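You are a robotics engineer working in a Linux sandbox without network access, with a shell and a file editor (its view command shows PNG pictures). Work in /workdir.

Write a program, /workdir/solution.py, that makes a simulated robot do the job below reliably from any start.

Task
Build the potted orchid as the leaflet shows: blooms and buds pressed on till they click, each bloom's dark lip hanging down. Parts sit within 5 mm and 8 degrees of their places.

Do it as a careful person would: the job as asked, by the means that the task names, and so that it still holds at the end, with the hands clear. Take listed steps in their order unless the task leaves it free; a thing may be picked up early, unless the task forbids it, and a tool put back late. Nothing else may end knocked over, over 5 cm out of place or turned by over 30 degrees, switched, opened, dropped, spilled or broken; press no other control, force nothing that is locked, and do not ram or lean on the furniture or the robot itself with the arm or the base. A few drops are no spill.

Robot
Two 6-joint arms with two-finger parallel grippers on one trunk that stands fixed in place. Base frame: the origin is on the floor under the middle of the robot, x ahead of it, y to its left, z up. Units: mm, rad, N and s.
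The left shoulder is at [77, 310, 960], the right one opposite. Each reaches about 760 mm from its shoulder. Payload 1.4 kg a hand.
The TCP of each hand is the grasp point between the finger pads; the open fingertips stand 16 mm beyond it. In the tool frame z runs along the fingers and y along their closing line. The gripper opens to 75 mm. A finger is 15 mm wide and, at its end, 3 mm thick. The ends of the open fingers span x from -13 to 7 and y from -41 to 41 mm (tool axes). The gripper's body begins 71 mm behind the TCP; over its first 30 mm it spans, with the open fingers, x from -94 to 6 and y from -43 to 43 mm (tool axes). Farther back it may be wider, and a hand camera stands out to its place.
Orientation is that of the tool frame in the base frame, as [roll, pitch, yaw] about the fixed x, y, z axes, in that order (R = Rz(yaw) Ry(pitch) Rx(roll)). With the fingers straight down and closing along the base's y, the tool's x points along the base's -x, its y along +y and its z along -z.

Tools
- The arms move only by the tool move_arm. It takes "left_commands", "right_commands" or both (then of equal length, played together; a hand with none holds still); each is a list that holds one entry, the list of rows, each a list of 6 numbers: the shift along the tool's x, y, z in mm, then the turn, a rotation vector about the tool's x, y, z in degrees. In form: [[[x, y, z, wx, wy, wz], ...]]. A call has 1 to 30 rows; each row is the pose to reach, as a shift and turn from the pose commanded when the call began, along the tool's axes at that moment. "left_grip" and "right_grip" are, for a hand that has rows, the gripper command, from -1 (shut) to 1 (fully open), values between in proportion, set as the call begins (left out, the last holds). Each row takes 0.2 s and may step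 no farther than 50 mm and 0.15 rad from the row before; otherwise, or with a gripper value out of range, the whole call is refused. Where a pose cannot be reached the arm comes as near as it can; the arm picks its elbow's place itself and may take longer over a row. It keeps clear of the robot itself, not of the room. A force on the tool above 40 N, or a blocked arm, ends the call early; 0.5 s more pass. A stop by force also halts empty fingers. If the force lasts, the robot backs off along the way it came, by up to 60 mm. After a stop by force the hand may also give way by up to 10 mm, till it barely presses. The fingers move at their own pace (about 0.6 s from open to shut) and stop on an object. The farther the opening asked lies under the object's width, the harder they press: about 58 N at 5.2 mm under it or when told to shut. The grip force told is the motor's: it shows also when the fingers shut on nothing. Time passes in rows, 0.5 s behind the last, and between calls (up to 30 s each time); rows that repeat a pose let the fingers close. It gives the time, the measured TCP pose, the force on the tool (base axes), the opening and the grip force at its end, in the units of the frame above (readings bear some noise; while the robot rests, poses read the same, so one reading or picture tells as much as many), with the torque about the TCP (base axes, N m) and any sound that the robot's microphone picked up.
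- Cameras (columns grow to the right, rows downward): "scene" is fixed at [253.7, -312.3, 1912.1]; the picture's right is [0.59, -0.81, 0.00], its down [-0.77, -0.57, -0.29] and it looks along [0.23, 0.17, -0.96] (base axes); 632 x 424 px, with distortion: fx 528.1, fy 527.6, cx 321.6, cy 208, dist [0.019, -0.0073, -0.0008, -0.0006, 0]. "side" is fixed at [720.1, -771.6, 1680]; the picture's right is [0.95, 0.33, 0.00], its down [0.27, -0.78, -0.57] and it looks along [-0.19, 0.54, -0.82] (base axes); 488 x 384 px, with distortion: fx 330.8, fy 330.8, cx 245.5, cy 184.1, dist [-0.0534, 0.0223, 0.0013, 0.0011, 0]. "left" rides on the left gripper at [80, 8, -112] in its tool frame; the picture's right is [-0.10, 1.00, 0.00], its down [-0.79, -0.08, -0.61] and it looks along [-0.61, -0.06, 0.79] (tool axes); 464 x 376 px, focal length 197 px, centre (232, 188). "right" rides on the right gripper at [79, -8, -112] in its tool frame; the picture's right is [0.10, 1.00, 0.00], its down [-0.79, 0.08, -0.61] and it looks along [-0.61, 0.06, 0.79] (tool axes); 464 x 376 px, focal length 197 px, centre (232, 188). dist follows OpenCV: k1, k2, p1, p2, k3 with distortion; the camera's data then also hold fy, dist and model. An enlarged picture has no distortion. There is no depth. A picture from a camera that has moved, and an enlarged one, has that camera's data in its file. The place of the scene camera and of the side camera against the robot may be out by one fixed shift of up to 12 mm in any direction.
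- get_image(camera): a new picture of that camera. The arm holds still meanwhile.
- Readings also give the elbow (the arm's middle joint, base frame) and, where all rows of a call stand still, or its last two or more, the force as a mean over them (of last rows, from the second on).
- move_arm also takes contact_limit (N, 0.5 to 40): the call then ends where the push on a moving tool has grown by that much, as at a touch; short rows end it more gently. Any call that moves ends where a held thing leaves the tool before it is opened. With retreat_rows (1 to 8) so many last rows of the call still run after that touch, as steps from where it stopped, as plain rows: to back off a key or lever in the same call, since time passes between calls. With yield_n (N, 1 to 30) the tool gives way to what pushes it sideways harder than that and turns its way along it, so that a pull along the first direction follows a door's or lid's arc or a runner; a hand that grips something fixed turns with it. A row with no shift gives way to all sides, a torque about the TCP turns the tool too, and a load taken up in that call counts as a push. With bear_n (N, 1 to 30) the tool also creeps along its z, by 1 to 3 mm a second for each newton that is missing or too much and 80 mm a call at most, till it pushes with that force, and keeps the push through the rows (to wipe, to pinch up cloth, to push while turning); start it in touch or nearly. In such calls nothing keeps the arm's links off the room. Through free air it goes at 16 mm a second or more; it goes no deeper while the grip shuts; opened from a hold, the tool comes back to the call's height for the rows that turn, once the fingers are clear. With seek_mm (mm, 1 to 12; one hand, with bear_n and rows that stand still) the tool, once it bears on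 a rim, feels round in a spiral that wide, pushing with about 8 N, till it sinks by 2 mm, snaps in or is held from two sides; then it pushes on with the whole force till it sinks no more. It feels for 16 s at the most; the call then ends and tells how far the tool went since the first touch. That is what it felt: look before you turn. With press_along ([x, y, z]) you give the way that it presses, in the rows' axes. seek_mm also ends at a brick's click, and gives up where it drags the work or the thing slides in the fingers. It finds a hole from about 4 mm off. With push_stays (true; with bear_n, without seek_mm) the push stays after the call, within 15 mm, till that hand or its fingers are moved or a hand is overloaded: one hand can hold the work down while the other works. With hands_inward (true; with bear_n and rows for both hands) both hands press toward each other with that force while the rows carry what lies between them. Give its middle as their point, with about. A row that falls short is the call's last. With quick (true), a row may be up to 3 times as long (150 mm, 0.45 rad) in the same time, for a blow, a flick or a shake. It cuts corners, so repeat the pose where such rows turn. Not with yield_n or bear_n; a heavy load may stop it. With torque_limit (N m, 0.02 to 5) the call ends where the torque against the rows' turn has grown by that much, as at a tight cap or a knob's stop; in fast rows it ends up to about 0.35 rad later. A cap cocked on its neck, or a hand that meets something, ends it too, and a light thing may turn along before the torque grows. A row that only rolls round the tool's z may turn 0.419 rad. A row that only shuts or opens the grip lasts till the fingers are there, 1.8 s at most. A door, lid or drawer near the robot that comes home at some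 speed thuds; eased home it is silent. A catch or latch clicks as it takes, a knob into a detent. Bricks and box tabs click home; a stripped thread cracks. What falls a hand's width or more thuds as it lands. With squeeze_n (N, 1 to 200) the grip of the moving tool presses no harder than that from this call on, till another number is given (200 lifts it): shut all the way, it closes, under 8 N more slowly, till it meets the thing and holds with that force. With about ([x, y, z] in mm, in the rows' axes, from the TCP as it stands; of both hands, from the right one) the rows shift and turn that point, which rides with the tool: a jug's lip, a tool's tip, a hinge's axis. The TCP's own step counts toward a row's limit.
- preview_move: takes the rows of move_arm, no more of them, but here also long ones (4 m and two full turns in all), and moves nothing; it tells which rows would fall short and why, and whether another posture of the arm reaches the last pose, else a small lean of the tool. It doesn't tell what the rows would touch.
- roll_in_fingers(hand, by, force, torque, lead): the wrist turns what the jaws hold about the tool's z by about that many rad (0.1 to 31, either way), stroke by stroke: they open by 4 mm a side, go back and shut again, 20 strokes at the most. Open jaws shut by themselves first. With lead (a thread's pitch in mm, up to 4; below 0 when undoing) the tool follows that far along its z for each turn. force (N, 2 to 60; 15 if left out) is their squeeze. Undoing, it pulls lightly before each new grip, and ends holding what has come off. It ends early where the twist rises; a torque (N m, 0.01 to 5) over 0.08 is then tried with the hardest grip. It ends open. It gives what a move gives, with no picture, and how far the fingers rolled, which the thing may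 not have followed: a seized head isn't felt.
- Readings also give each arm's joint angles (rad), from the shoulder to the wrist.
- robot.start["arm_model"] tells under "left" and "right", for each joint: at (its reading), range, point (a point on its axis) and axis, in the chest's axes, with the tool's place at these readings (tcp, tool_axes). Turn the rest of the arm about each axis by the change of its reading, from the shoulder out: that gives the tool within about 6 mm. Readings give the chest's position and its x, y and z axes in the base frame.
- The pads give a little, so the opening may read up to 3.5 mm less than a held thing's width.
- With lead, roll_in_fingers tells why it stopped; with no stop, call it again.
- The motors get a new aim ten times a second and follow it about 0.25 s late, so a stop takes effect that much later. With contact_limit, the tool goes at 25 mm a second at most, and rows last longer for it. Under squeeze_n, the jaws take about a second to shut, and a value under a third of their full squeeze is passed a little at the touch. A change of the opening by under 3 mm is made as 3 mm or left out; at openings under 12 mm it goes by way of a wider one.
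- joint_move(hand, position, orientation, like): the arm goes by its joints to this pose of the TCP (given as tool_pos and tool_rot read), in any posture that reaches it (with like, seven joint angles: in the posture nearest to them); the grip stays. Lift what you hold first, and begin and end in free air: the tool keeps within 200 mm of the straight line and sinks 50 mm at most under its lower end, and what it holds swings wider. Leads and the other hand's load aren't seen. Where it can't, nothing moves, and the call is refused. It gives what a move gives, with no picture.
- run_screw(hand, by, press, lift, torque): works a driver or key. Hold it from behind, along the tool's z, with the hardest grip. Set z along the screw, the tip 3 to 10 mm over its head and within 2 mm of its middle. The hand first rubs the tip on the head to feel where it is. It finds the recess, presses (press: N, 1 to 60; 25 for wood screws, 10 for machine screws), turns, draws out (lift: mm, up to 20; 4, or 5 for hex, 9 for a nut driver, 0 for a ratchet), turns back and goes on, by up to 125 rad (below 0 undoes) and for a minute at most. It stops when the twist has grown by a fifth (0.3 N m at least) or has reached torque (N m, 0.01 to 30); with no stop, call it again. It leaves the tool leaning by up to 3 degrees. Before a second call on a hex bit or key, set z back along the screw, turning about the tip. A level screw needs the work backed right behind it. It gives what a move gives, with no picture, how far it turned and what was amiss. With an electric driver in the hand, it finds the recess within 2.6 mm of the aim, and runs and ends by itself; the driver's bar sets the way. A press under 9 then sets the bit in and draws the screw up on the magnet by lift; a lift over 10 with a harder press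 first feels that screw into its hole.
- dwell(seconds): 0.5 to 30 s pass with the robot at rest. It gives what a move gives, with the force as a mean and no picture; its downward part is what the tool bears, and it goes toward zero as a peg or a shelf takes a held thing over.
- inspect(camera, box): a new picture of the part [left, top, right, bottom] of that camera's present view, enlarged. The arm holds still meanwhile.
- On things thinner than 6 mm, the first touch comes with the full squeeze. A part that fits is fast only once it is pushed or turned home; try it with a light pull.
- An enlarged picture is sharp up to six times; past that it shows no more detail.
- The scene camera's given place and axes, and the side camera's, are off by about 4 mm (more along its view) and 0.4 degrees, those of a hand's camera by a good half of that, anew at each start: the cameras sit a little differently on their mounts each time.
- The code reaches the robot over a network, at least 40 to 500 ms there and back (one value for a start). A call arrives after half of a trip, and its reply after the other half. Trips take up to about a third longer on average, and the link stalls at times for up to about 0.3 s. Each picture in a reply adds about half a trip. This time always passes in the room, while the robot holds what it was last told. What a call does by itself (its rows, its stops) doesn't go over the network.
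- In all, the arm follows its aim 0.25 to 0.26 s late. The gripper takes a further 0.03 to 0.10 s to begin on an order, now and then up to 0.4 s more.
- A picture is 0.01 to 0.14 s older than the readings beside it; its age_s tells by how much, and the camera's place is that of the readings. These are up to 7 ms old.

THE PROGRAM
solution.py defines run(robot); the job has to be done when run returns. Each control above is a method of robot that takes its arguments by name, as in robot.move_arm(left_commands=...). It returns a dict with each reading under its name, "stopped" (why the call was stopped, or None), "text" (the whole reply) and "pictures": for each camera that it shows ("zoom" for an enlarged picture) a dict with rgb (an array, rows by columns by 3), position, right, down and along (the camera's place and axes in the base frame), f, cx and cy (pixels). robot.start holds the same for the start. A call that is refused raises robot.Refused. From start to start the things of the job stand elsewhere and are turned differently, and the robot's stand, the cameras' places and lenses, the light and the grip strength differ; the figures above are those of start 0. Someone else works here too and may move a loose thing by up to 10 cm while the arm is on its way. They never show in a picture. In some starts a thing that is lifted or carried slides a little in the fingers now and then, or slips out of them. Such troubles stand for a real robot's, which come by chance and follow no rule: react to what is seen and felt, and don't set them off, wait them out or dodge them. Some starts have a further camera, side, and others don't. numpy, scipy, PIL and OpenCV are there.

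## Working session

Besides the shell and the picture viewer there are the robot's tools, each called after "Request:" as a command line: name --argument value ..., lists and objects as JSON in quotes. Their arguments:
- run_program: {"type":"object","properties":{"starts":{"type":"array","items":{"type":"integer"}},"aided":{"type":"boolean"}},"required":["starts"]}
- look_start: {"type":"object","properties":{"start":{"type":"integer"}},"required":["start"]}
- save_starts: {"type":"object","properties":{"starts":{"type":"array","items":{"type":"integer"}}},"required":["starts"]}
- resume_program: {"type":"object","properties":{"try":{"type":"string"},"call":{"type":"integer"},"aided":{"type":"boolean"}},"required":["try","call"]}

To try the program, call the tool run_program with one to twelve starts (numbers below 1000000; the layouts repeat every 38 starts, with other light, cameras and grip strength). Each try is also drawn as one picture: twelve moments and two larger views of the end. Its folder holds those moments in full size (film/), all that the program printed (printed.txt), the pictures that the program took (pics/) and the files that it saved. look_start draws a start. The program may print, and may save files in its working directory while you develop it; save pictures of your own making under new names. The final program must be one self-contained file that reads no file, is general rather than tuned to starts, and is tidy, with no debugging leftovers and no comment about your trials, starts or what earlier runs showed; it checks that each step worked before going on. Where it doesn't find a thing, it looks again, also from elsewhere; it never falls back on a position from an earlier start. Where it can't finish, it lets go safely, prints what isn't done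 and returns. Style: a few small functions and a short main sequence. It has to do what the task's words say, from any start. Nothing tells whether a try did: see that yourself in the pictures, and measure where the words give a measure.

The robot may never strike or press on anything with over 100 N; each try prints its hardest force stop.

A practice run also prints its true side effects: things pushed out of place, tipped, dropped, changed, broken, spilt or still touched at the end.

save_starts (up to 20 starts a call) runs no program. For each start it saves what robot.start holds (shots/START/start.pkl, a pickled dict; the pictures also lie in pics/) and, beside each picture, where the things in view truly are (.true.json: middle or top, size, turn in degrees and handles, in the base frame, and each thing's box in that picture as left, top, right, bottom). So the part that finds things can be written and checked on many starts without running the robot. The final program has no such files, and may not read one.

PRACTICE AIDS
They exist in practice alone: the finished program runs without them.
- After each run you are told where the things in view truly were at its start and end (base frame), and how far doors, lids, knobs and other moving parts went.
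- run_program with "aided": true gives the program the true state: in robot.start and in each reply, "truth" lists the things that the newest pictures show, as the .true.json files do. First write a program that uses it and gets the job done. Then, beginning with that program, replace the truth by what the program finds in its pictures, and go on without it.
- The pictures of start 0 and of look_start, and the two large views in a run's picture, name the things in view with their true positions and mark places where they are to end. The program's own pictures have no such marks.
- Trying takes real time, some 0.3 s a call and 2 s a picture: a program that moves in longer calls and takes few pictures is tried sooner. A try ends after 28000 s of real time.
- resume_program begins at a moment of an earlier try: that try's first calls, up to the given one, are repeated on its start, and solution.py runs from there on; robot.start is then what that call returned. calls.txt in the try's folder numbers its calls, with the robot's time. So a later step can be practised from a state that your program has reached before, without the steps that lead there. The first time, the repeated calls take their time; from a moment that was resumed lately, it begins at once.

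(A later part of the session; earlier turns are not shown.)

Request:
run_program --starts '[2,3,6,7]'

```text
start 2: the program ran to its end; ended at 485 s after 263 calls; force stops 0; side effects: none; picture: runs/026_start2/film.png
truly, at the start (base frame, mm): orchid pot middle [480.0, -4.0, 779.0], turned 84.0 degrees; long orchid leaf middle [379.0, -69.0, 755.0], turned -109.0 degrees; long orchid leaf middle [378.0, 88.0, 770.0], turned -1.0 degrees; short orchid leaf middle [356.0, 20.0, 770.0], turned -1.0 degrees; short orchid leaf middle [289.0, -121.0, 762.0], turned 4.0 degrees; tall flower spike middle [622.0, 333.0, 759.0], turned -36.0 degrees; short flower spike middle [503.0, -347.0, 759.0], turned -105.0 degrees; orchid bloom middle [291.0, 170.0, 749.0], turned 78.0 degrees; orchid bloom middle [410.0, 182.0, 757.0], turned -57.0 degrees; orchid bloom middle [310.0, 267.0, 750.0], turned -179.0 degrees; orchid bloom middle [549.0, 116.0, 749.0], turned 162.0 degrees; orchid bloom middle [341.0, 332.0, 757.0], turned -82.0 degrees; orchid bloom middle [415.0, 330.0, 757.0], turned -137.0 degrees; orchid bud middle [273.0, 430.0, 747.0], turned -141.0 degrees; orchid bloom middle [341.0, -187.0, 757.0], turned -98.0 degrees; orchid bloom middle [298.0, -341.0, 749.0], turned -100.0 degrees
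truly, at the end (base frame, mm): orchid pot middle [485.0, -3.0, 779.0], turned 89.0 degrees; long orchid leaf middle [379.0, -69.0, 755.0], turned -109.0 degrees; long orchid leaf middle [378.0, 89.0, 770.0], turned -2.0 degrees; short orchid leaf middle [356.0, 21.0, 770.0], turned -2.0 degrees; short orchid leaf middle [289.0, -120.0, 762.0], turned 5.0 degrees; tall flower spike middle [622.0, 333.0, 759.0], turned -36.0 degrees; short flower spike middle [503.0, -347.0, 759.0], turned -105.0 degrees; orchid bloom middle [291.0, 170.0, 749.0], turned 78.0 degrees; orchid bloom middle [410.0, 182.0, 757.0], turned -57.0 degrees; orchid bloom middle [310.0, 267.0, 750.0], turned -179.0 degrees; orchid bloom middle [549.0, 116.0, 749.0], turned 162.0 degrees; orchid bloom middle [341.0, 332.0, 757.0], turned -82.0 degrees; orchid bloom middle [415.0, 330.0, 757.0], turned -137.0 degrees; orchid bud middle [273.0, 430.0, 747.0], turned -141.0 degrees; orchid bloom middle [341.0, -187.0, 757.0], turned -98.0 degrees; orchid bloom middle [298.0, -341.0, 749.0], turned -100.0 degrees
e "solution.py", line 2200, in run
    attempt(cell, build_step, seat)
    ~~~~~~~^^^^^^^^^^^^^^^^^^^^^^^^
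  File "solution.py", line 2342, in attempt
    return _attempt2(cell,step,*details,**k)
  File "solution.py", line 2326, in attempt
    return _attempt(cell,step,*details,**k)
  File "solution.py", line 2175, in attempt
    recover(cell)
    ~~~~~~~^^^^^^
  File "solution.py", line 2337, in recover
    if LIMIT['seen']>LIMIT['troubles']: raise RuntimeError('too many troubles')
                                        ^^^^^^^^^^^^^^^^^^^^^^^^^^^^^^^^^^^^^^^
RuntimeError: too many troubles

calls 263 t 484.8 pics 118 cpu 93 real 462

start 3: the program ran to its end; ended at 972 s after 382 calls; force stops 0; side effects: none; picture: runs/026_start3/film.png
truly, at the start (base frame, mm): orchid pot middle [581.0, -97.0, 779.0], turned -49.0 degrees; long orchid leaf middle [433.0, -87.0, 770.0], turned -4.0 degrees; long orchid leaf middle [320.0, -103.0, 750.0], turned 82.0 degrees; short orchid leaf middle [501.0, 28.0, 749.0], turned 120.0 degrees; short orchid leaf middle [408.0, -153.0, 770.0], turned -4.0 degrees; tall flower spike middle [573.0, 249.0, 759.0], turned -41.0 degrees; short flower spike middle [569.0, -331.0, 759.0], turned -139.0 degrees; orchid bloom middle [399.0, 180.0, 757.0], turned -90.0 degrees; orchid bloom middle [583.0, 34.0, 749.0], turned -9.0 degrees; orchid bloom middle [328.0, 214.0, 749.0], turned 177.0 degrees; orchid bloom middle [679.0, 40.0, 749.0], turned 26.0 degrees; orchid bloom middle [385.0, 377.0, 757.0], turned -146.0 degrees; orchid bloom middle [473.0, 328.0, 757.0], turned -135.0 degrees; orchid bud middle [403.0, 231.0, 755.0], turned 7.0 degrees; orchid bloom middle [511.0, -572.0, 749.0], turned -152.0 degrees; orchid bloom middle [333.0, -483.0, 749.0], turned 83.0 degrees
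truly, at the end (base frame, mm): orchid pot middle [581.0, -97.0, 779.0], turned -49.0 degrees; long orchid leaf middle [494.0, -131.0, 750.0], turned -63.0 degrees; long orchid leaf middle [320.0, -103.0, 750.0], turned 82.0 degrees; short orchid leaf middle [501.0, 28.0, 749.0], turned 120.0 degrees; short orchid leaf middle [408.0, -151.0, 770.0], turned -3.0 degrees; tall flower spike middle [573.0, 249.0, 759.0], turned -41.0 degrees; short flower spike middle [569.0, -331.0, 759.0], turned -139.0 degrees; orchid bloom middle [399.0, 180.0, 757.0], turned -90.0 degrees; orchid bloom middle [583.0, 34.0, 749.0], turned -9.0 degrees; orchid bloom middle [328.0, 214.0, 749.0], turned 177.0 degrees; orchid bloom middle [679.0, 40.0, 749.0], turned 26.0 degrees; orchid bloom middle [385.0, 377.0, 757.0], turned -146.0 degrees; orchid bloom middle [473.0, 328.0, 757.0], turned -135.0 degrees; orchid bud middle [403.0, 231.0, 755.0], turned 7.0 degrees; orchid bloom middle [511.0, -572.0, 749.0], turned -152.0 degrees; orchid bloom middle [333.0, -483.0, 749.0], turned 83.0 degrees
e "solution.py", line 2200, in run
    attempt(cell, build_step, seat)
    ~~~~~~~^^^^^^^^^^^^^^^^^^^^^^^^
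  File "solution.py", line 2342, in attempt
    return _attempt2(cell,step,*details,**k)
  File "solution.py", line 2326, in attempt
    return _attempt(cell,step,*details,**k)
  File "solution.py", line 2175, in attempt
    recover(cell)
    ~~~~~~~^^^^^^
  File "solution.py", line 2337, in recover
    if LIMIT['seen']>LIMIT['troubles']: raise RuntimeError('too many troubles')
                                        ^^^^^^^^^^^^^^^^^^^^^^^^^^^^^^^^^^^^^^^
RuntimeError: too many troubles

calls 382 t 971.9 pics 121 cpu 167 real 853

start 6: the program ran to its end; ended at 926 s after 452 calls; force stops 0; side effects: none; picture: runs/026_start6/film.png
truly, at the start (base frame, mm): orchid pot middle [588.0, -50.0, 779.0], turned -90.0 degrees; long orchid leaf middle [362.0, -94.0, 750.0], turned 178.0 degrees; long orchid leaf middle [412.0, 57.0, 770.0], turned 3.0 degrees; short orchid leaf middle [474.0, -27.0, 749.0], turned -37.0 degrees; short orchid leaf middle [609.0, -158.0, 749.0], turned -19.0 degrees; tall flower spike middle [573.0, 249.0, 759.0], turned -41.0 degrees; short flower spike middle [564.0, -380.0, 756.0], turned 91.0 degrees; orchid bloom middle [525.0, 46.0, 749.0], turned 109.0 degrees; orchid bloom middle [467.0, 132.0, 757.0], turned -51.0 degrees; orchid bloom middle [322.0, 197.0, 749.0], turned 178.0 degrees; orchid bloom middle [462.0, 206.0, 757.0], turned -36.0 degrees; orchid bloom middle [384.0, 275.0, 757.0], turned -76.0 degrees; orchid bloom middle [457.0, 280.0, 757.0], turned -131.0 degrees; orchid bud middle [492.0, 429.0, 747.0], turned -142.0 degrees; orchid bloom middle [409.0, -539.0, 749.0], turned -130.0 degrees; orchid bloom middle [327.0, -252.0, 749.0], turned 20.0 degrees
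truly, at the end (base frame, mm): orchid pot middle [605.0, -71.0, 779.0], turned -87.0 degrees; long orchid leaf middle [373.0, -92.0, 750.0], turned 179.0 degrees; long orchid leaf middle [449.0, 17.0, 762.0], turned -22.0 degrees; short orchid leaf middle [475.0, -18.0, 753.0], turned -31.0 degrees; short orchid leaf middle [609.0, -158.0, 749.0], turned -19.0 degrees; tall flower spike middle [573.0, 249.0, 759.0], turned -41.0 degrees; short flower spike middle [564.0, -380.0, 756.0], turned 91.0 degrees; orchid bloom middle [420.0, 498.0, 749.0], turned -51.0 degrees; orchid bloom middle [467.0, 132.0, 757.0], turned -51.0 degrees; orchid bloom middle [322.0, 197.0, 749.0], turned 178.0 degrees; orchid bloom middle [462.0, 206.0, 757.0], turned -36.0 degrees; orchid bloom middle [384.0, 275.0, 757.0], turned -76.0 degrees; orchid bloom middle [457.0, 280.0, 757.0], turned -131.0 degrees; orchid bud middle [492.0, 429.0, 747.0], turned -142.0 degrees; orchid bloom middle [409.0, -539.0, 749.0], turned -130.0 degrees; orchid bloom middle [327.0, -252.0, 749.0], turned 20.0 degrees
e "solution.py", line 2200, in run
    attempt(cell, build_step, seat)
    ~~~~~~~^^^^^^^^^^^^^^^^^^^^^^^^
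  File "solution.py", line 2342, in attempt
    return _attempt2(cell,step,*details,**k)
  File "solution.py", line 2326, in attempt
    return _attempt(cell,step,*details,**k)
  File "solution.py", line 2175, in attempt
    recover(cell)
    ~~~~~~~^^^^^^
  File "solution.py", line 2337, in recover
    if LIMIT['seen']>LIMIT['troubles']: raise RuntimeError('too many troubles')
                                        ^^^^^^^^^^^^^^^^^^^^^^^^^^^^^^^^^^^^^^^
RuntimeError: too many troubles

calls 452 t 925.5 pics 185 cpu 142 real 959

start 7: the program ran to its end; ended at 1047 s after 474 calls; force stops 0; side effects: orchid leaf1 is still touched; picture: runs/026_start7/film.png
truly, at the start (base frame, mm): orchid pot middle [573.0, -51.0, 779.0], turned -1.0 degrees; long orchid leaf middle [375.0, -34.0, 770.0], turned 0.0 degrees; long orchid leaf middle [273.0, 46.0, 750.0], turned 93.0 degrees; short orchid leaf middle [530.0, 123.0, 749.0], turned 109.0 degrees; short orchid leaf middle [368.0, 58.0, 762.0], turned 132.0 degrees; tall flower spike middle [597.0, 342.0, 759.0], turned -45.0 degrees; short flower spike middle [451.0, -404.0, 756.0], turned -179.0 degrees; orchid bloom middle [483.0, 8.0, 749.0], turned 92.0 degrees; orchid bloom middle [370.0, 540.0, 749.0], turned -64.0 degrees; orchid bloom middle [315.0, 176.0, 750.0], turned 114.0 degrees; orchid bloom middle [411.0, 266.0, 757.0], turned -39.0 degrees; orchid bloom middle [256.0, 338.0, 749.0], turned -29.0 degrees; orchid bloom middle [410.0, 340.0, 757.0], turned -134.0 degrees; orchid bud middle [326.0, 323.0, 755.0], turned -103.0 degrees; orchid bloom middle [275.0, -184.0, 749.0], turned 175.0 degrees; orchid bloom middle [461.0, -102.0, 749.0], turned -72.0 degrees
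truly, at the end (base frame, mm): orchid pot middle [499.0, -80.0, 779.0], turned -90.0 degrees; long orchid leaf middle [376.0, -34.0, 770.0], turned 0.0 degrees; long orchid leaf middle [498.0, -170.0, 846.0], turned -91.0 degrees; short orchid leaf middle [530.0, 123.0, 749.0], turned 109.0 degrees; short orchid leaf middle [368.0, 58.0, 762.0], turned 132.0 degrees; tall flower spike middle [597.0, 342.0, 759.0], turned -45.0 degrees; short flower spike middle [451.0, -404.0, 756.0], turned -179.0 degrees; orchid bloom middle [485.0, 214.0, 749.0], turned -94.0 degrees; orchid bloom middle [370.0, 540.0, 749.0], turned -64.0 degrees; orchid bloom middle [315.0, 176.0, 750.0], turned 114.0 degrees; orchid bloom middle [411.0, 266.0, 757.0], turned -39.0 degrees; orchid bloom middle [256.0, 338.0, 749.0], turned -29.0 degrees; orchid bloom middle [410.0, 340.0, 757.0], turned -134.0 degrees; orchid bud middle [326.0, 323.0, 755.0], turned -103.0 degrees; orchid bloom middle [275.0, -184.0, 749.0], turned 175.0 degrees; orchid bloom middle [418.0, 108.0, 749.0], turned -115.0 degrees
e "solution.py", line 2200, in run
    attempt(cell, build_step, seat)
    ~~~~~~~^^^^^^^^^^^^^^^^^^^^^^^^
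  File "solution.py", line 2342, in attempt
    return _attempt2(cell,step,*details,**k)
  File "solution.py", line 2326, in attempt
    return _attempt(cell,step,*details,**k)
  File "solution.py", line 2175, in attempt
    recover(cell)
    ~~~~~~~^^^^^^
  File "solution.py", line 2337, in recover
    if LIMIT['seen']>LIMIT['troubles']: raise RuntimeError('too many troubles')
                                        ^^^^^^^^^^^^^^^^^^^^^^^^^^^^^^^^^^^^^^^
RuntimeError: too many troubles

calls 474 t 1047.3 pics 211 cpu 151 real 1006
```

```bash
cd /workdir; ls; ls dev dev/src; wc -l dev/src/*; ls runs | tail -20
```

```text
__pycache__
dev
pics
runs
shots
solution.py
start0
dev:
004_zoom.json
004_zoom.png
006_zoom.json
006_zoom.png
009_zoom.json
009_zoom.png
012_zoom.json
012_zoom.png
016_zoom.json
016_zoom.png
an1.py
an2.py
an3.py
armerr.py
armerr5.pkl
bloom.pkl
build.sh
common.py
debug.py
devarm.py
e1.py
e2.py
e3.py
e4.py
e5.py
e6.py
e7.py
ed.py
f1.py
f10.py
f11.py
f12.py
f13.py
f2.py
f3.py
f4.py
f5.py
f6.py
f7.py
f8.py
f9.py
fitbloom.py
fitfinger.py
fitleaf.py
fitpot.py
fitpot2.py
fitspike.py
g1.py
g2.py
hook.py
kin0.py
layout0.pkl
layout1.pkl
layout10.pkl
layout2.pkl
layout3.pkl
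layout4.pkl
layout6.pkl
layout7.pkl
layout8.pkl
layout9.pkl
lg.sh
mock.py
mont.py
off.py
show.py
spike_short.pkl
spike_tall.pkl
src
t1.py
t2.py
t3.py
t4.py
t5.py
t6.py
tmp.pkl
tr.py
tr2.py
x1.py
x2.py
x3.py
x4.py
x5.py
x6.py

dev/src:
a_geom.py
b_models.py
c_vision.py
d_find.py
e_arm.py
f_space.py
g_cell.py
h_plan.py
i_look.py
j_hand.py
k_main.py
   148 dev/src/a_geom.py
   179 dev/src/b_models.py
   295 dev/src/c_vision.py
   211 dev/src/d_find.py
   207 dev/src/e_arm.py
   137 dev/src/f_space.py
   227 dev/src/g_cell.py
   267 dev/src/h_plan.py
   156 dev/src/i_look.py
   305 dev/src/j_hand.py
    71 dev/src/k_main.py
  2203 total
016_start2
016_start5
016_start7
017_start5
018_start5
019_start5
020_start5
021_start5
022_start5
023_start0
023_start1
023_start2
023_start3
024_start0
024_start1
025_start2
026_start2
026_start3
026_start6
026_start7
```

```bash
cd /workdir; cat dev/src/a_geom.py dev/src/b_models.py
```

```text
import contextlib
import copy
import functools

import cv2
import numpy as np
from scipy.interpolate import PchipInterpolator
from scipy.linalg import block_diag
from scipy.optimize import least_squares
from scipy.spatial import ConvexHull, cKDTree
from scipy.spatial.transform import Rotation

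X, Y, Z = np.eye(3)
SIDES = ("left", "right")


# ---------------------------------------------------------------- geometry

def unit(v):
    v = np.asarray(v, float)
    return v / (np.linalg.norm(v, axis=-1, keepdims=True) + 1e-12)


def pose(R=None, p=(0, 0, 0)):
    T = np.eye(4)
    T[:3, 3] = p
    if R is not None:
        T[:3, :3] = R
    return T


def shift(x=0.0, y=0.0, z=0.0):
    return pose(p=(x, y, z))


def turn(axis, degrees):
    return pose(Rotation.from_rotvec(unit(axis) * np.radians(degrees)).as_matrix())


def frame(z, x, p=(0, 0, 0)):
    """The pose at p whose z axis is z and whose x axis is nearest to x."""
    z = unit(z)
    x = unit(np.asarray(x, float) - z * (z @ x))
    return pose(np.c_[x, np.cross(z, x), z], p)


def inv(T):
    return np.linalg.inv(T)


def apply(T, points):
    return np.asarray(points, float) @ np.swapaxes(T[..., :3, :3], -1, -2) + (T[:3, 3] if T.ndim == 2 else T[:, None, :3, 3])


def twist(T):
    """Shift (mm) and rotation vector (rad) of a pose."""
    return np.r_[T[:3, 3], Rotation.from_matrix(T[:3, :3]).as_rotvec()]


def untwist(v):
    return pose(Rotation.from_rotvec(v[3:]).as_matrix(), v[:3])


def adjoint(T):
    """The matrix that turns a small twist in the frame T into the same motion in the frame that T is given in."""
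    A = np.kron(np.eye(2), T[:3, :3])
    A[:3, 3:] = np.cross(np.eye(3), T[:3, 3]) @ T[:3, :3]
    return A


def gap(A, B):
    """Distance (mm) and angle (degrees) between two poses."""
    d = twist(inv(A) @ B)
    return np.linalg.norm(d[:3]), np.degrees(np.linalg.norm(d[3:]))


def angle(a, b):
    return np.degrees(np.arccos(np.clip(unit(a) @ unit(b), -1, 1)))


def wrap(a):
    return (a + np.pi) % (2 * np.pi) - np.pi


class Kinematics:
    """One arm: a turntable, three parallel joints and a wrist whose last two axes meet."""

    JOINTS = [0, 1, 3, 4, 5, 6]

    def __init__(self, start, side):
        model, chest = start["arm_model"][side], np.array(start["chest position"])
        self.at = np.array(model["at"])[self.JOINTS]
        self.range = np.array(model["range"])[self.JOINTS]
        self.points = np.array(model["point"])[self.JOINTS] + chest
        self.axes = unit(np.array(model["axis"])[self.JOINTS])
        tool_axes = Rotation.from_matrix(np.array(model["tool_axes"]).T).as_matrix()
        self.tool = pose(tool_axes, np.array(model["tcp"]) + chest)
        p, a = self.points, self.axes
        wrist = p[4] + a[4] * ((p[5] - p[4]) @ a[4])
        self.wrist_in_tool = apply(inv(self.tool), wrist)
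        ahead = np.cross(a[1], Z)
        plane = [complex((v - p[0]) @ ahead, v[2]) for v in (p[1], p[2], p[3], wrist)]
        self.shoulder, self.links = plane[0], np.diff(plane)
        self.base, self.offset = np.eye(4), np.zeros(6)
        self.offset = self.at - self._angles(self.tool[None])[0][0]

    def chain(self, q):
        """For joint angles (n, 6): the tool poses, and each joint's point and axis."""
        q = np.atleast_2d(q)
        T = np.tile(self.base, (len(q), 1, 1))
        points, axes = [], []
        for i in range(6):
            points.append(T[:, :3, :3] @ self.points[i] + T[:, :3, 3])
            axes.append(T[:, :3, :3] @ self.axes[i])
            step = np.tile(np.eye(4), (len(q), 1, 1))
            step[:, :3, :3] = Rotation.from_rotvec(np.outer(q[:, i] - self.at[i], self.axes[i])).as_matrix()
            step[:, :3, 3] = self.points[i] - step[:, :3, :3] @ self.points[i]
            T = T @ step
        return T @ self.tool, np.stack(points, 1), np.stack(axes, 1)

    def forward(self, q):
        return self.chain(q)[0][0]

    def _angles(self, T):
        w = T[:, :3, :3] @ self.wrist_in_tool + T[:, :3, 3]
        flat = (w[:, 0] - self.points[0, 0]) + 1j * (w[:, 1] - self.points[0, 1])
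        heading = np.angle(flat)
        ahead = np.c_[np.cos(heading), np.sin(heading), 0 * heading]
        left = np.cross(Z, ahead)
        z = T[:, :3, 2]
        pitch = np.arctan2(z[:, 2], np.sum(z * ahead, 1))
        lean = np.arcsin(np.clip(np.sum(z * left, 1), -1, 1))
        up = Z * np.cos(pitch)[:, None] - ahead * np.sin(pitch)[:, None]
        roll = np.arctan2(np.sum(T[:, :3, 1] * up, 1), -np.sum(T[:, :3, 0] * up, 1))
        l1, l2, l3 = np.abs(self.links)
        d = np.abs(flat) + 1j * w[:, 2] - l3 * np.exp(1j * pitch) - self.shoulder
        cosine = (np.abs(d) ** 2 - l1 ** 2 - l2 ** 2) / (2 * l1 * l2)
        bend = np.arccos(np.clip(cosine, -1, 1))
        upper = np.angle(d) + np.arctan2(l2 * np.sin(bend), l1 + l2 * np.cos(bend))
        a, hand = self.axes, self.tool[:3, 2]
        q = np.c_[heading * np.sign(a[0, 2]), -upper, bend, wrap(upper - bend - pitch),
                  lean * np.sign(np.cross(a[4], hand) @ a[3]), roll * np.sign(a[5] @ hand)]
        return q + self.offset, np.where(np.abs(cosine) < 1, bend - 0.15, -0.15 - (np.abs(cosine) - 1))

    def inverse(self, T):
        """For tool poses (n, 4, 4): joint angles, and the margin (rad) to the nearest joint stop or to full stretch."""
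        q, stretch = self._angles(inv(self.base) @ np.asarray(T).reshape(-1, 4, 4))
        return q, np.minimum(np.minimum(q - self.range[:, 0], self.range[:, 1] - q).min(1), stretch / 3)


# ---------------------------------------------------------------- the things

TABLE, TABLE_SIZE = 740.0, (680, 1180)

COLOURS = {
    "leaf": lambda r, g, b: (g - np.maximum(r, b)) / (g + 0.05) * 5 - 0.3,
    "stem": lambda r, g, b: np.minimum((g - b) * 6 - 0.3 * (g + 0.05), (g - r) * 5 + 0.7 * (g + 0.05)) / (g + 0.05),
    "soil": lambda r, g, b: np.minimum((g - b) * 4 - 0.4, (g - 0.92 * r) * 16),
    "slot": lambda r, g, b: 1 - (g - b) * 3.5,
    "petal": lambda r, g, b: (np.minimum(r, 1.5 * b) - g - np.maximum(g - b, 0) * 3) / (r + 0.1) * 4 - 0.25,
    "hub": lambda r, g, b: (np.minimum(r, 1.1 * b) - g) / (g + 0.05) * 9 - 0.3,
    "lip": lambda r, g, b: np.minimum(r - 2.6 * g, 3 * (r - 1.3 * b)) / (r + 0.08) * 2.5,
    "lobe": lambda r, g, b: np.minimum(g - 1.9 * b, 3 * (r - g)) / (g + 0.08) * 2.5,
    "column": lambda r, g, b: np.minimum(g - 0.68 * r, b - 0.45 * r) / (r + 0.08) * 5,
    "bud": lambda r, g, b: np.minimum((g - b) * 5 - 0.6 * (g + 0.05), (g - r) * 7 + 0.9 * (g + 0.05)) / (g + 0.05),
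    "wood": lambda r, g, b: np.minimum(r - g, g - b) / (r + 0.1) * 16 - 0.4,
    "finger": lambda r, g, b: 2.2 - (r + g + b) * 1.2,
}


class Model:
    """A rigid thing as convex pieces, each of one colour; those of other colours than COLOURS aren't looked for."""

    def __init__(self, pieces, covers=None):
        self.vertices = np.concatenate([np.asarray(v, float) for v, _ in pieces])
        ends = np.cumsum([len(v) for v, _ in pieces])
        self.pieces = [(np.arange(e - len(v), e), colour) for e, (v, colour) in zip(ends, pieces)]
        self.colours = list(dict.fromkeys(colour for _, colour in pieces if colour in COLOURS))
        self.covers = covers or {}
        self.middle = (self.vertices.min(0) + self.vertices.max(0)) / 2
        self.radius = np.linalg.norm(self.vertices - self.middle, axis=1).max()
        self.skins, self.spacing = {}, 12 if self.radius > 200 else 1.5 if self.radius < 30 else 2.5

    def skin(self, spacing):
        """Points on the surface, about that far apart."""
        if spacing not in self.skins:
            points = []
            for piece, _ in self.pieces:
                corners = self.vertices[piece][ConvexHull(self.vertices[piece], qhull_options="QJ").simplices]
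                n = int(np.linalg.norm(corners - np.roll(corners, 1, 1), axis=2).max() / spacing * 1.5) + 1
                shares = np.array([(i, j, n - i - j) for i in range(n + 1) for j in range(n + 1 - i)]) / n
                points.append((shares @ corners).reshape(-1, 3))
            points = np.concatenate(points)
            self.skins[spacing] = points[np.unique(np.round(points / spacing) @ [1, 1e3, 1e6], return_index=True)[1]]
        return self.skins[spacing]


def box(xs, ys, zs):
    return np.array([(x, y, z) for x in xs for y in ys for z in zs], float)


def ring(centre, axis, radius, n=10):
    T = frame(axis, np.array([0.31, 0.57, 0.76]), centre)
    a = np.arange(n) * 2 * np.pi / n
    return apply(T, np.c_[np.cos(a), np.sin(a), 0 * a] * radius)


def rod(a, b, radius, n=12):
    a, b = np.asarray(a, float), np.asarray(b, float)
    return np.r_[ring(a, b - a, radius, n), ring(b, b - a, radius, n)]


def lathe(heights, radii):
    return np.concatenate([ring((0, 0, z), Z, r, 16) for z, r in zip(heights, radii)])


def slab(length, width, height):
    return Model([(box([-width / 2, width / 2], [-length / 2, length / 2], [0, height]), "wood")])


def pot_model():
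    """Origin under the middle; the spikes' slots lie along y."""
    slots = [(0, 34, 8.78, 4.28), (0, 14, 4.79, 6.76), (28, 0, 4.28, 8.78)]
    pieces = [(box([s * x - a, s * x + a], [s * y - b, s * y + b], [SOIL]), "slot") for x, y, a, b in slots for s in (1, -1)]
    walls = [(apply(turn(Z, a), box([46.5, 50.5], [-50.5, 50.5], [0, 79])), "rim") for a in range(0, 360, 90)]
    return Model([(box([-46, 46], [-46, 46], [SOIL]), "soil")] + pieces + walls, {"soil": ["slot", "rim"]})


def blade(x0, length, heights, widths):
    """Points along a leaf's midrib, the normals there, and the half widths."""
    s = np.array([0, .07, .15, .25, .35, .45, .55, .65, .74, .82, .89, .94, .98, 1])
    rib = np.c_[x0 + length * s, 0 * s, np.polyval(heights, s)]
    return rib, np.cross(unit(np.gradient(rib, s, axis=0)), Y), PchipInterpolator([0, .15, .35, .55, .74, .89, .98, 1], widths)(s)


def leaf_model(rib, normal, half):
    """Origin at the foot of the tang; z up the tang, x toward the blade's tip."""
    pieces = [(np.r_[box([-2.5, 2.5], [-7, 7], [2, 36.5]), box([-1.5, 1.5], [-6, 6], [0])], "leaf")]
    for side in (Y, -Y):
        edge = rib + np.outer(half, side)
        cuts = np.stack([rib + normal, rib - normal, edge + 0.8 * normal, edge], 1)
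        pieces += [(np.r_[a, b], "leaf") for a, b in zip(cuts, cuts[1:])]
    return Model(pieces)


def stem_line(foot, length, heading):
    """A spike's stem, from the top of its tang to its tip."""
    a = np.polyval(heading, (np.arange(160) + 0.5) / 160)
    return np.cumsum(np.r_[[[0, foot, 0]], np.c_[np.sin(a), np.cos(a), 0 * a] * length / 160], 0)


def spike_model(stem, pegs):
    """Origin at the foot of the tang; y up the tang, z along the pegs."""
    pieces = [(np.r_[box([-5, 5], [3, stem[0, 1]], [-3, 3]), box([-3.9, 3.9], [0], [-1.9, 1.9])], "stem")]
    rings = [ring(p, d, 3.05) for p, d in zip(stem[::8], np.gradient(stem, axis=0)[::8])]
    pieces += [(np.r_[a, b], "stem") for a, b in zip(rings, rings[1:])]
    for x, y, root in pegs:
        pieces.append((rod([x, y, -2.8], [x, y, COLLAR], 4.78), "stem"))
        pieces.append((lathe([COLLAR, PEG_TIP - 2, PEG_TIP], [1.95, 1.95, 1.3]) + [x, y, 0], "stem"))
        if root:
            pieces.append((rod(stem[root], [x, y, -0.5], 2.1), "stem"))
    return Model(pieces)


def petal(heading, r0, r1, width, egg, point, z0, z1, bow, cup, roll=0.0, aside=0.0):
    a = np.arange(20) * np.pi / 10
    u = np.r_[(1 - np.cos(a)) / 2, 0.5]
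    v = np.r_[np.sin(a) * (1 - egg * np.cos(a) + point * np.cos(a) ** 2), 0]
    height = z0 + (z1 - z0) * u + 4 * bow * u * (1 - u) + cup * v * v + roll * v
    return apply(turn(Z, heading), np.c_[r0 + (r1 - r0) * u, aside + width * v, height])


def bloom_model():
    """Origin at the mouth of the socket; z toward the face, the lip toward -y."""
    pairs = [(petal(13.99, 1.9, 22.49, 12.22, 0.21, 0, 13.51, 15.83, -2.32, 2.67, 0.18, -0.05), "petal"),
             (petal(-48.18, 0.11, 21.95, 7.52, 0.08, -0.26, 9.98, 13.42, 1.56, -0.9, 0.08, 0.05), "petal"),
             (petal(-41.79, 1.02, 6.99, 2.94, 0.13, 0.08, 14.03, 19.54, 0.18, -0.38, 0.34, 0.39), "lobe")]
    pieces = [(v * [side, 1, 1], colour) for v, colour in pairs for side in (1, -1)]
    pieces += [(petal(90, 0.82, 21.92, 7.45, 0.07, -0.26, 10.41, 14.0, 1.33, -0.81), "petal"),
               (petal(-90, 2.25, 13.91, 5.47, -0.05, -0.07, 14.81, 19.82, 1.49, -1.06), "lip"),
               (lathe([14.05, 14.6, 15.6, 16.7, 17.7, 18.3], [0.57, 1.56, 2.13, 2.13, 1.56, 0.57]) + 0.94 * Y, "column"),
               (lathe([0, 10], [5, 5]), "hub"), (lathe([11.5, 14.5], [21, 21]), None)]
    return Model(pieces, {"petal": ["lip", "lobe", "column"], "lip": ["lobe", "column"], "lobe": ["column"], "hub": ["petal"]})


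def bud_model():
    """Origin at the mouth of the socket; z toward the tip."""
    heights = 10.3 + 16.7 * np.array([0, .08, .2, .35, .5, .65, .8, .92, 1])
    return Model([(lathe([0, 11.3], [5, 5]), "bud"), (lathe(heights, [5.19, 5, 7.32, 7.7, 7.55, 7, 5.11, 2.13, 0.1]), "bud")])


def leaflet_model():
    """An A3 board on a prop. Origin at the middle of its foot; it leans toward +x."""
    return Model([(np.r_[box([0, 200], [-210, 210], [0]), box([150], [-210, 210], [257])], None)])


FINGER = np.array([  # z, x from, x to, inner face, thickness at the edge, thickness at the rib
    (16, -2.27, 4.33, -0.06, 0.01, 0.25), (14.5, -4.79, 6.62, -0.02, 1.63, 2.86), (0, -17.73, 6.36, 0.02, 3.3, 5.61),
    (-12, -28.42, 6.53, 0.76, 3.58, 6.93), (-28, -42.91, 6.66, 0.91, 8.04, 13.38), (-42, -62.45, 6.68, 1.81, 10.33, 18.33),
    (-52, -88.5, 6.87, 2.32, 10.16, 21.45), (-58, -94, 7, 2, 12, 29), (-71, -94, 7, 2, 12, 29)])
PALM = Model([(box([-94, 10], [-52, 52], [-110, -66]), None)])


def gripper_model(width):
    """The fingers at that opening and the body, in the tool frame."""
    pieces = [(PALM.vertices, None)]
    for side in (1, -1):
        cuts = [np.array([(b, y, z), (a, y, z), (a, y + edge, z), (max(a, b - 6), y + rib, z), (b, y + rib, z)])
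                for z, a, b, y, edge, rib in FINGER]
        pieces += [((np.r_[a, b] + Y * width / 2) * [1, side, 1], "finger" if b[0, 2] > -45 else None) for a, b in zip(cuts, cuts[1:])]
    return Model(pieces)


SOIL, COLLAR, PEG_TIP = 75.0, 4.2, 13.0
STEMS = {"tall spike": stem_line(42.98, 277.25, [-1.851, 2.127, -2.308, 0.076]),
         "short spike": stem_line(42.51, 244.48, [1.804, -2.034, 2.244, -0.04])}
PEGS = {"tall spike": [(-38.56, 114.23, 45), (-17.52, 163.92, 62), (-71.62, 157.88, 81), (-68.49, 211.59, 98),
                       (-114.44, 184.11, 115), (-138.1, 233.82, 133), (-177.3, 207.05, 0)],
        "short spike": [(42.12, 109.62, 50), (25.03, 160.72, 70), (77.72, 148.42, 90), (83.5, 201.95, 110),
                        (123.19, 165.83, 130), (160.46, 183.96, 0)]}
BLADES = {"long leaf": blade(-1.89, 116.35, [22.94, -101.31, 79.59, 36.9], [4.52, 11.04, 17.4, 19.87, 18.06, 12.53, 5.49, 1.36]),
          "short leaf": blade(-1.47, 76.44, [25.09, -105.57, 82.04, 35.29], [3.58, 10.09, 15.08, 16.95, 15.32, 10.43, 4.05, 0.2])}
MODELS = {
    "pot": pot_model(), "bloom": bloom_model(), "bud": bud_model(), "leaflet": leaflet_model(),
    **{name: leaf_model(*BLADES[name]) for name in BLADES},
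    "rack": slab(249, 72, 17), "board": slab(259, 103, 8), "pad": slab(223, 138, 11),
    **{name: spike_model(STEMS[name], PEGS[name]) for name in STEMS}}
```

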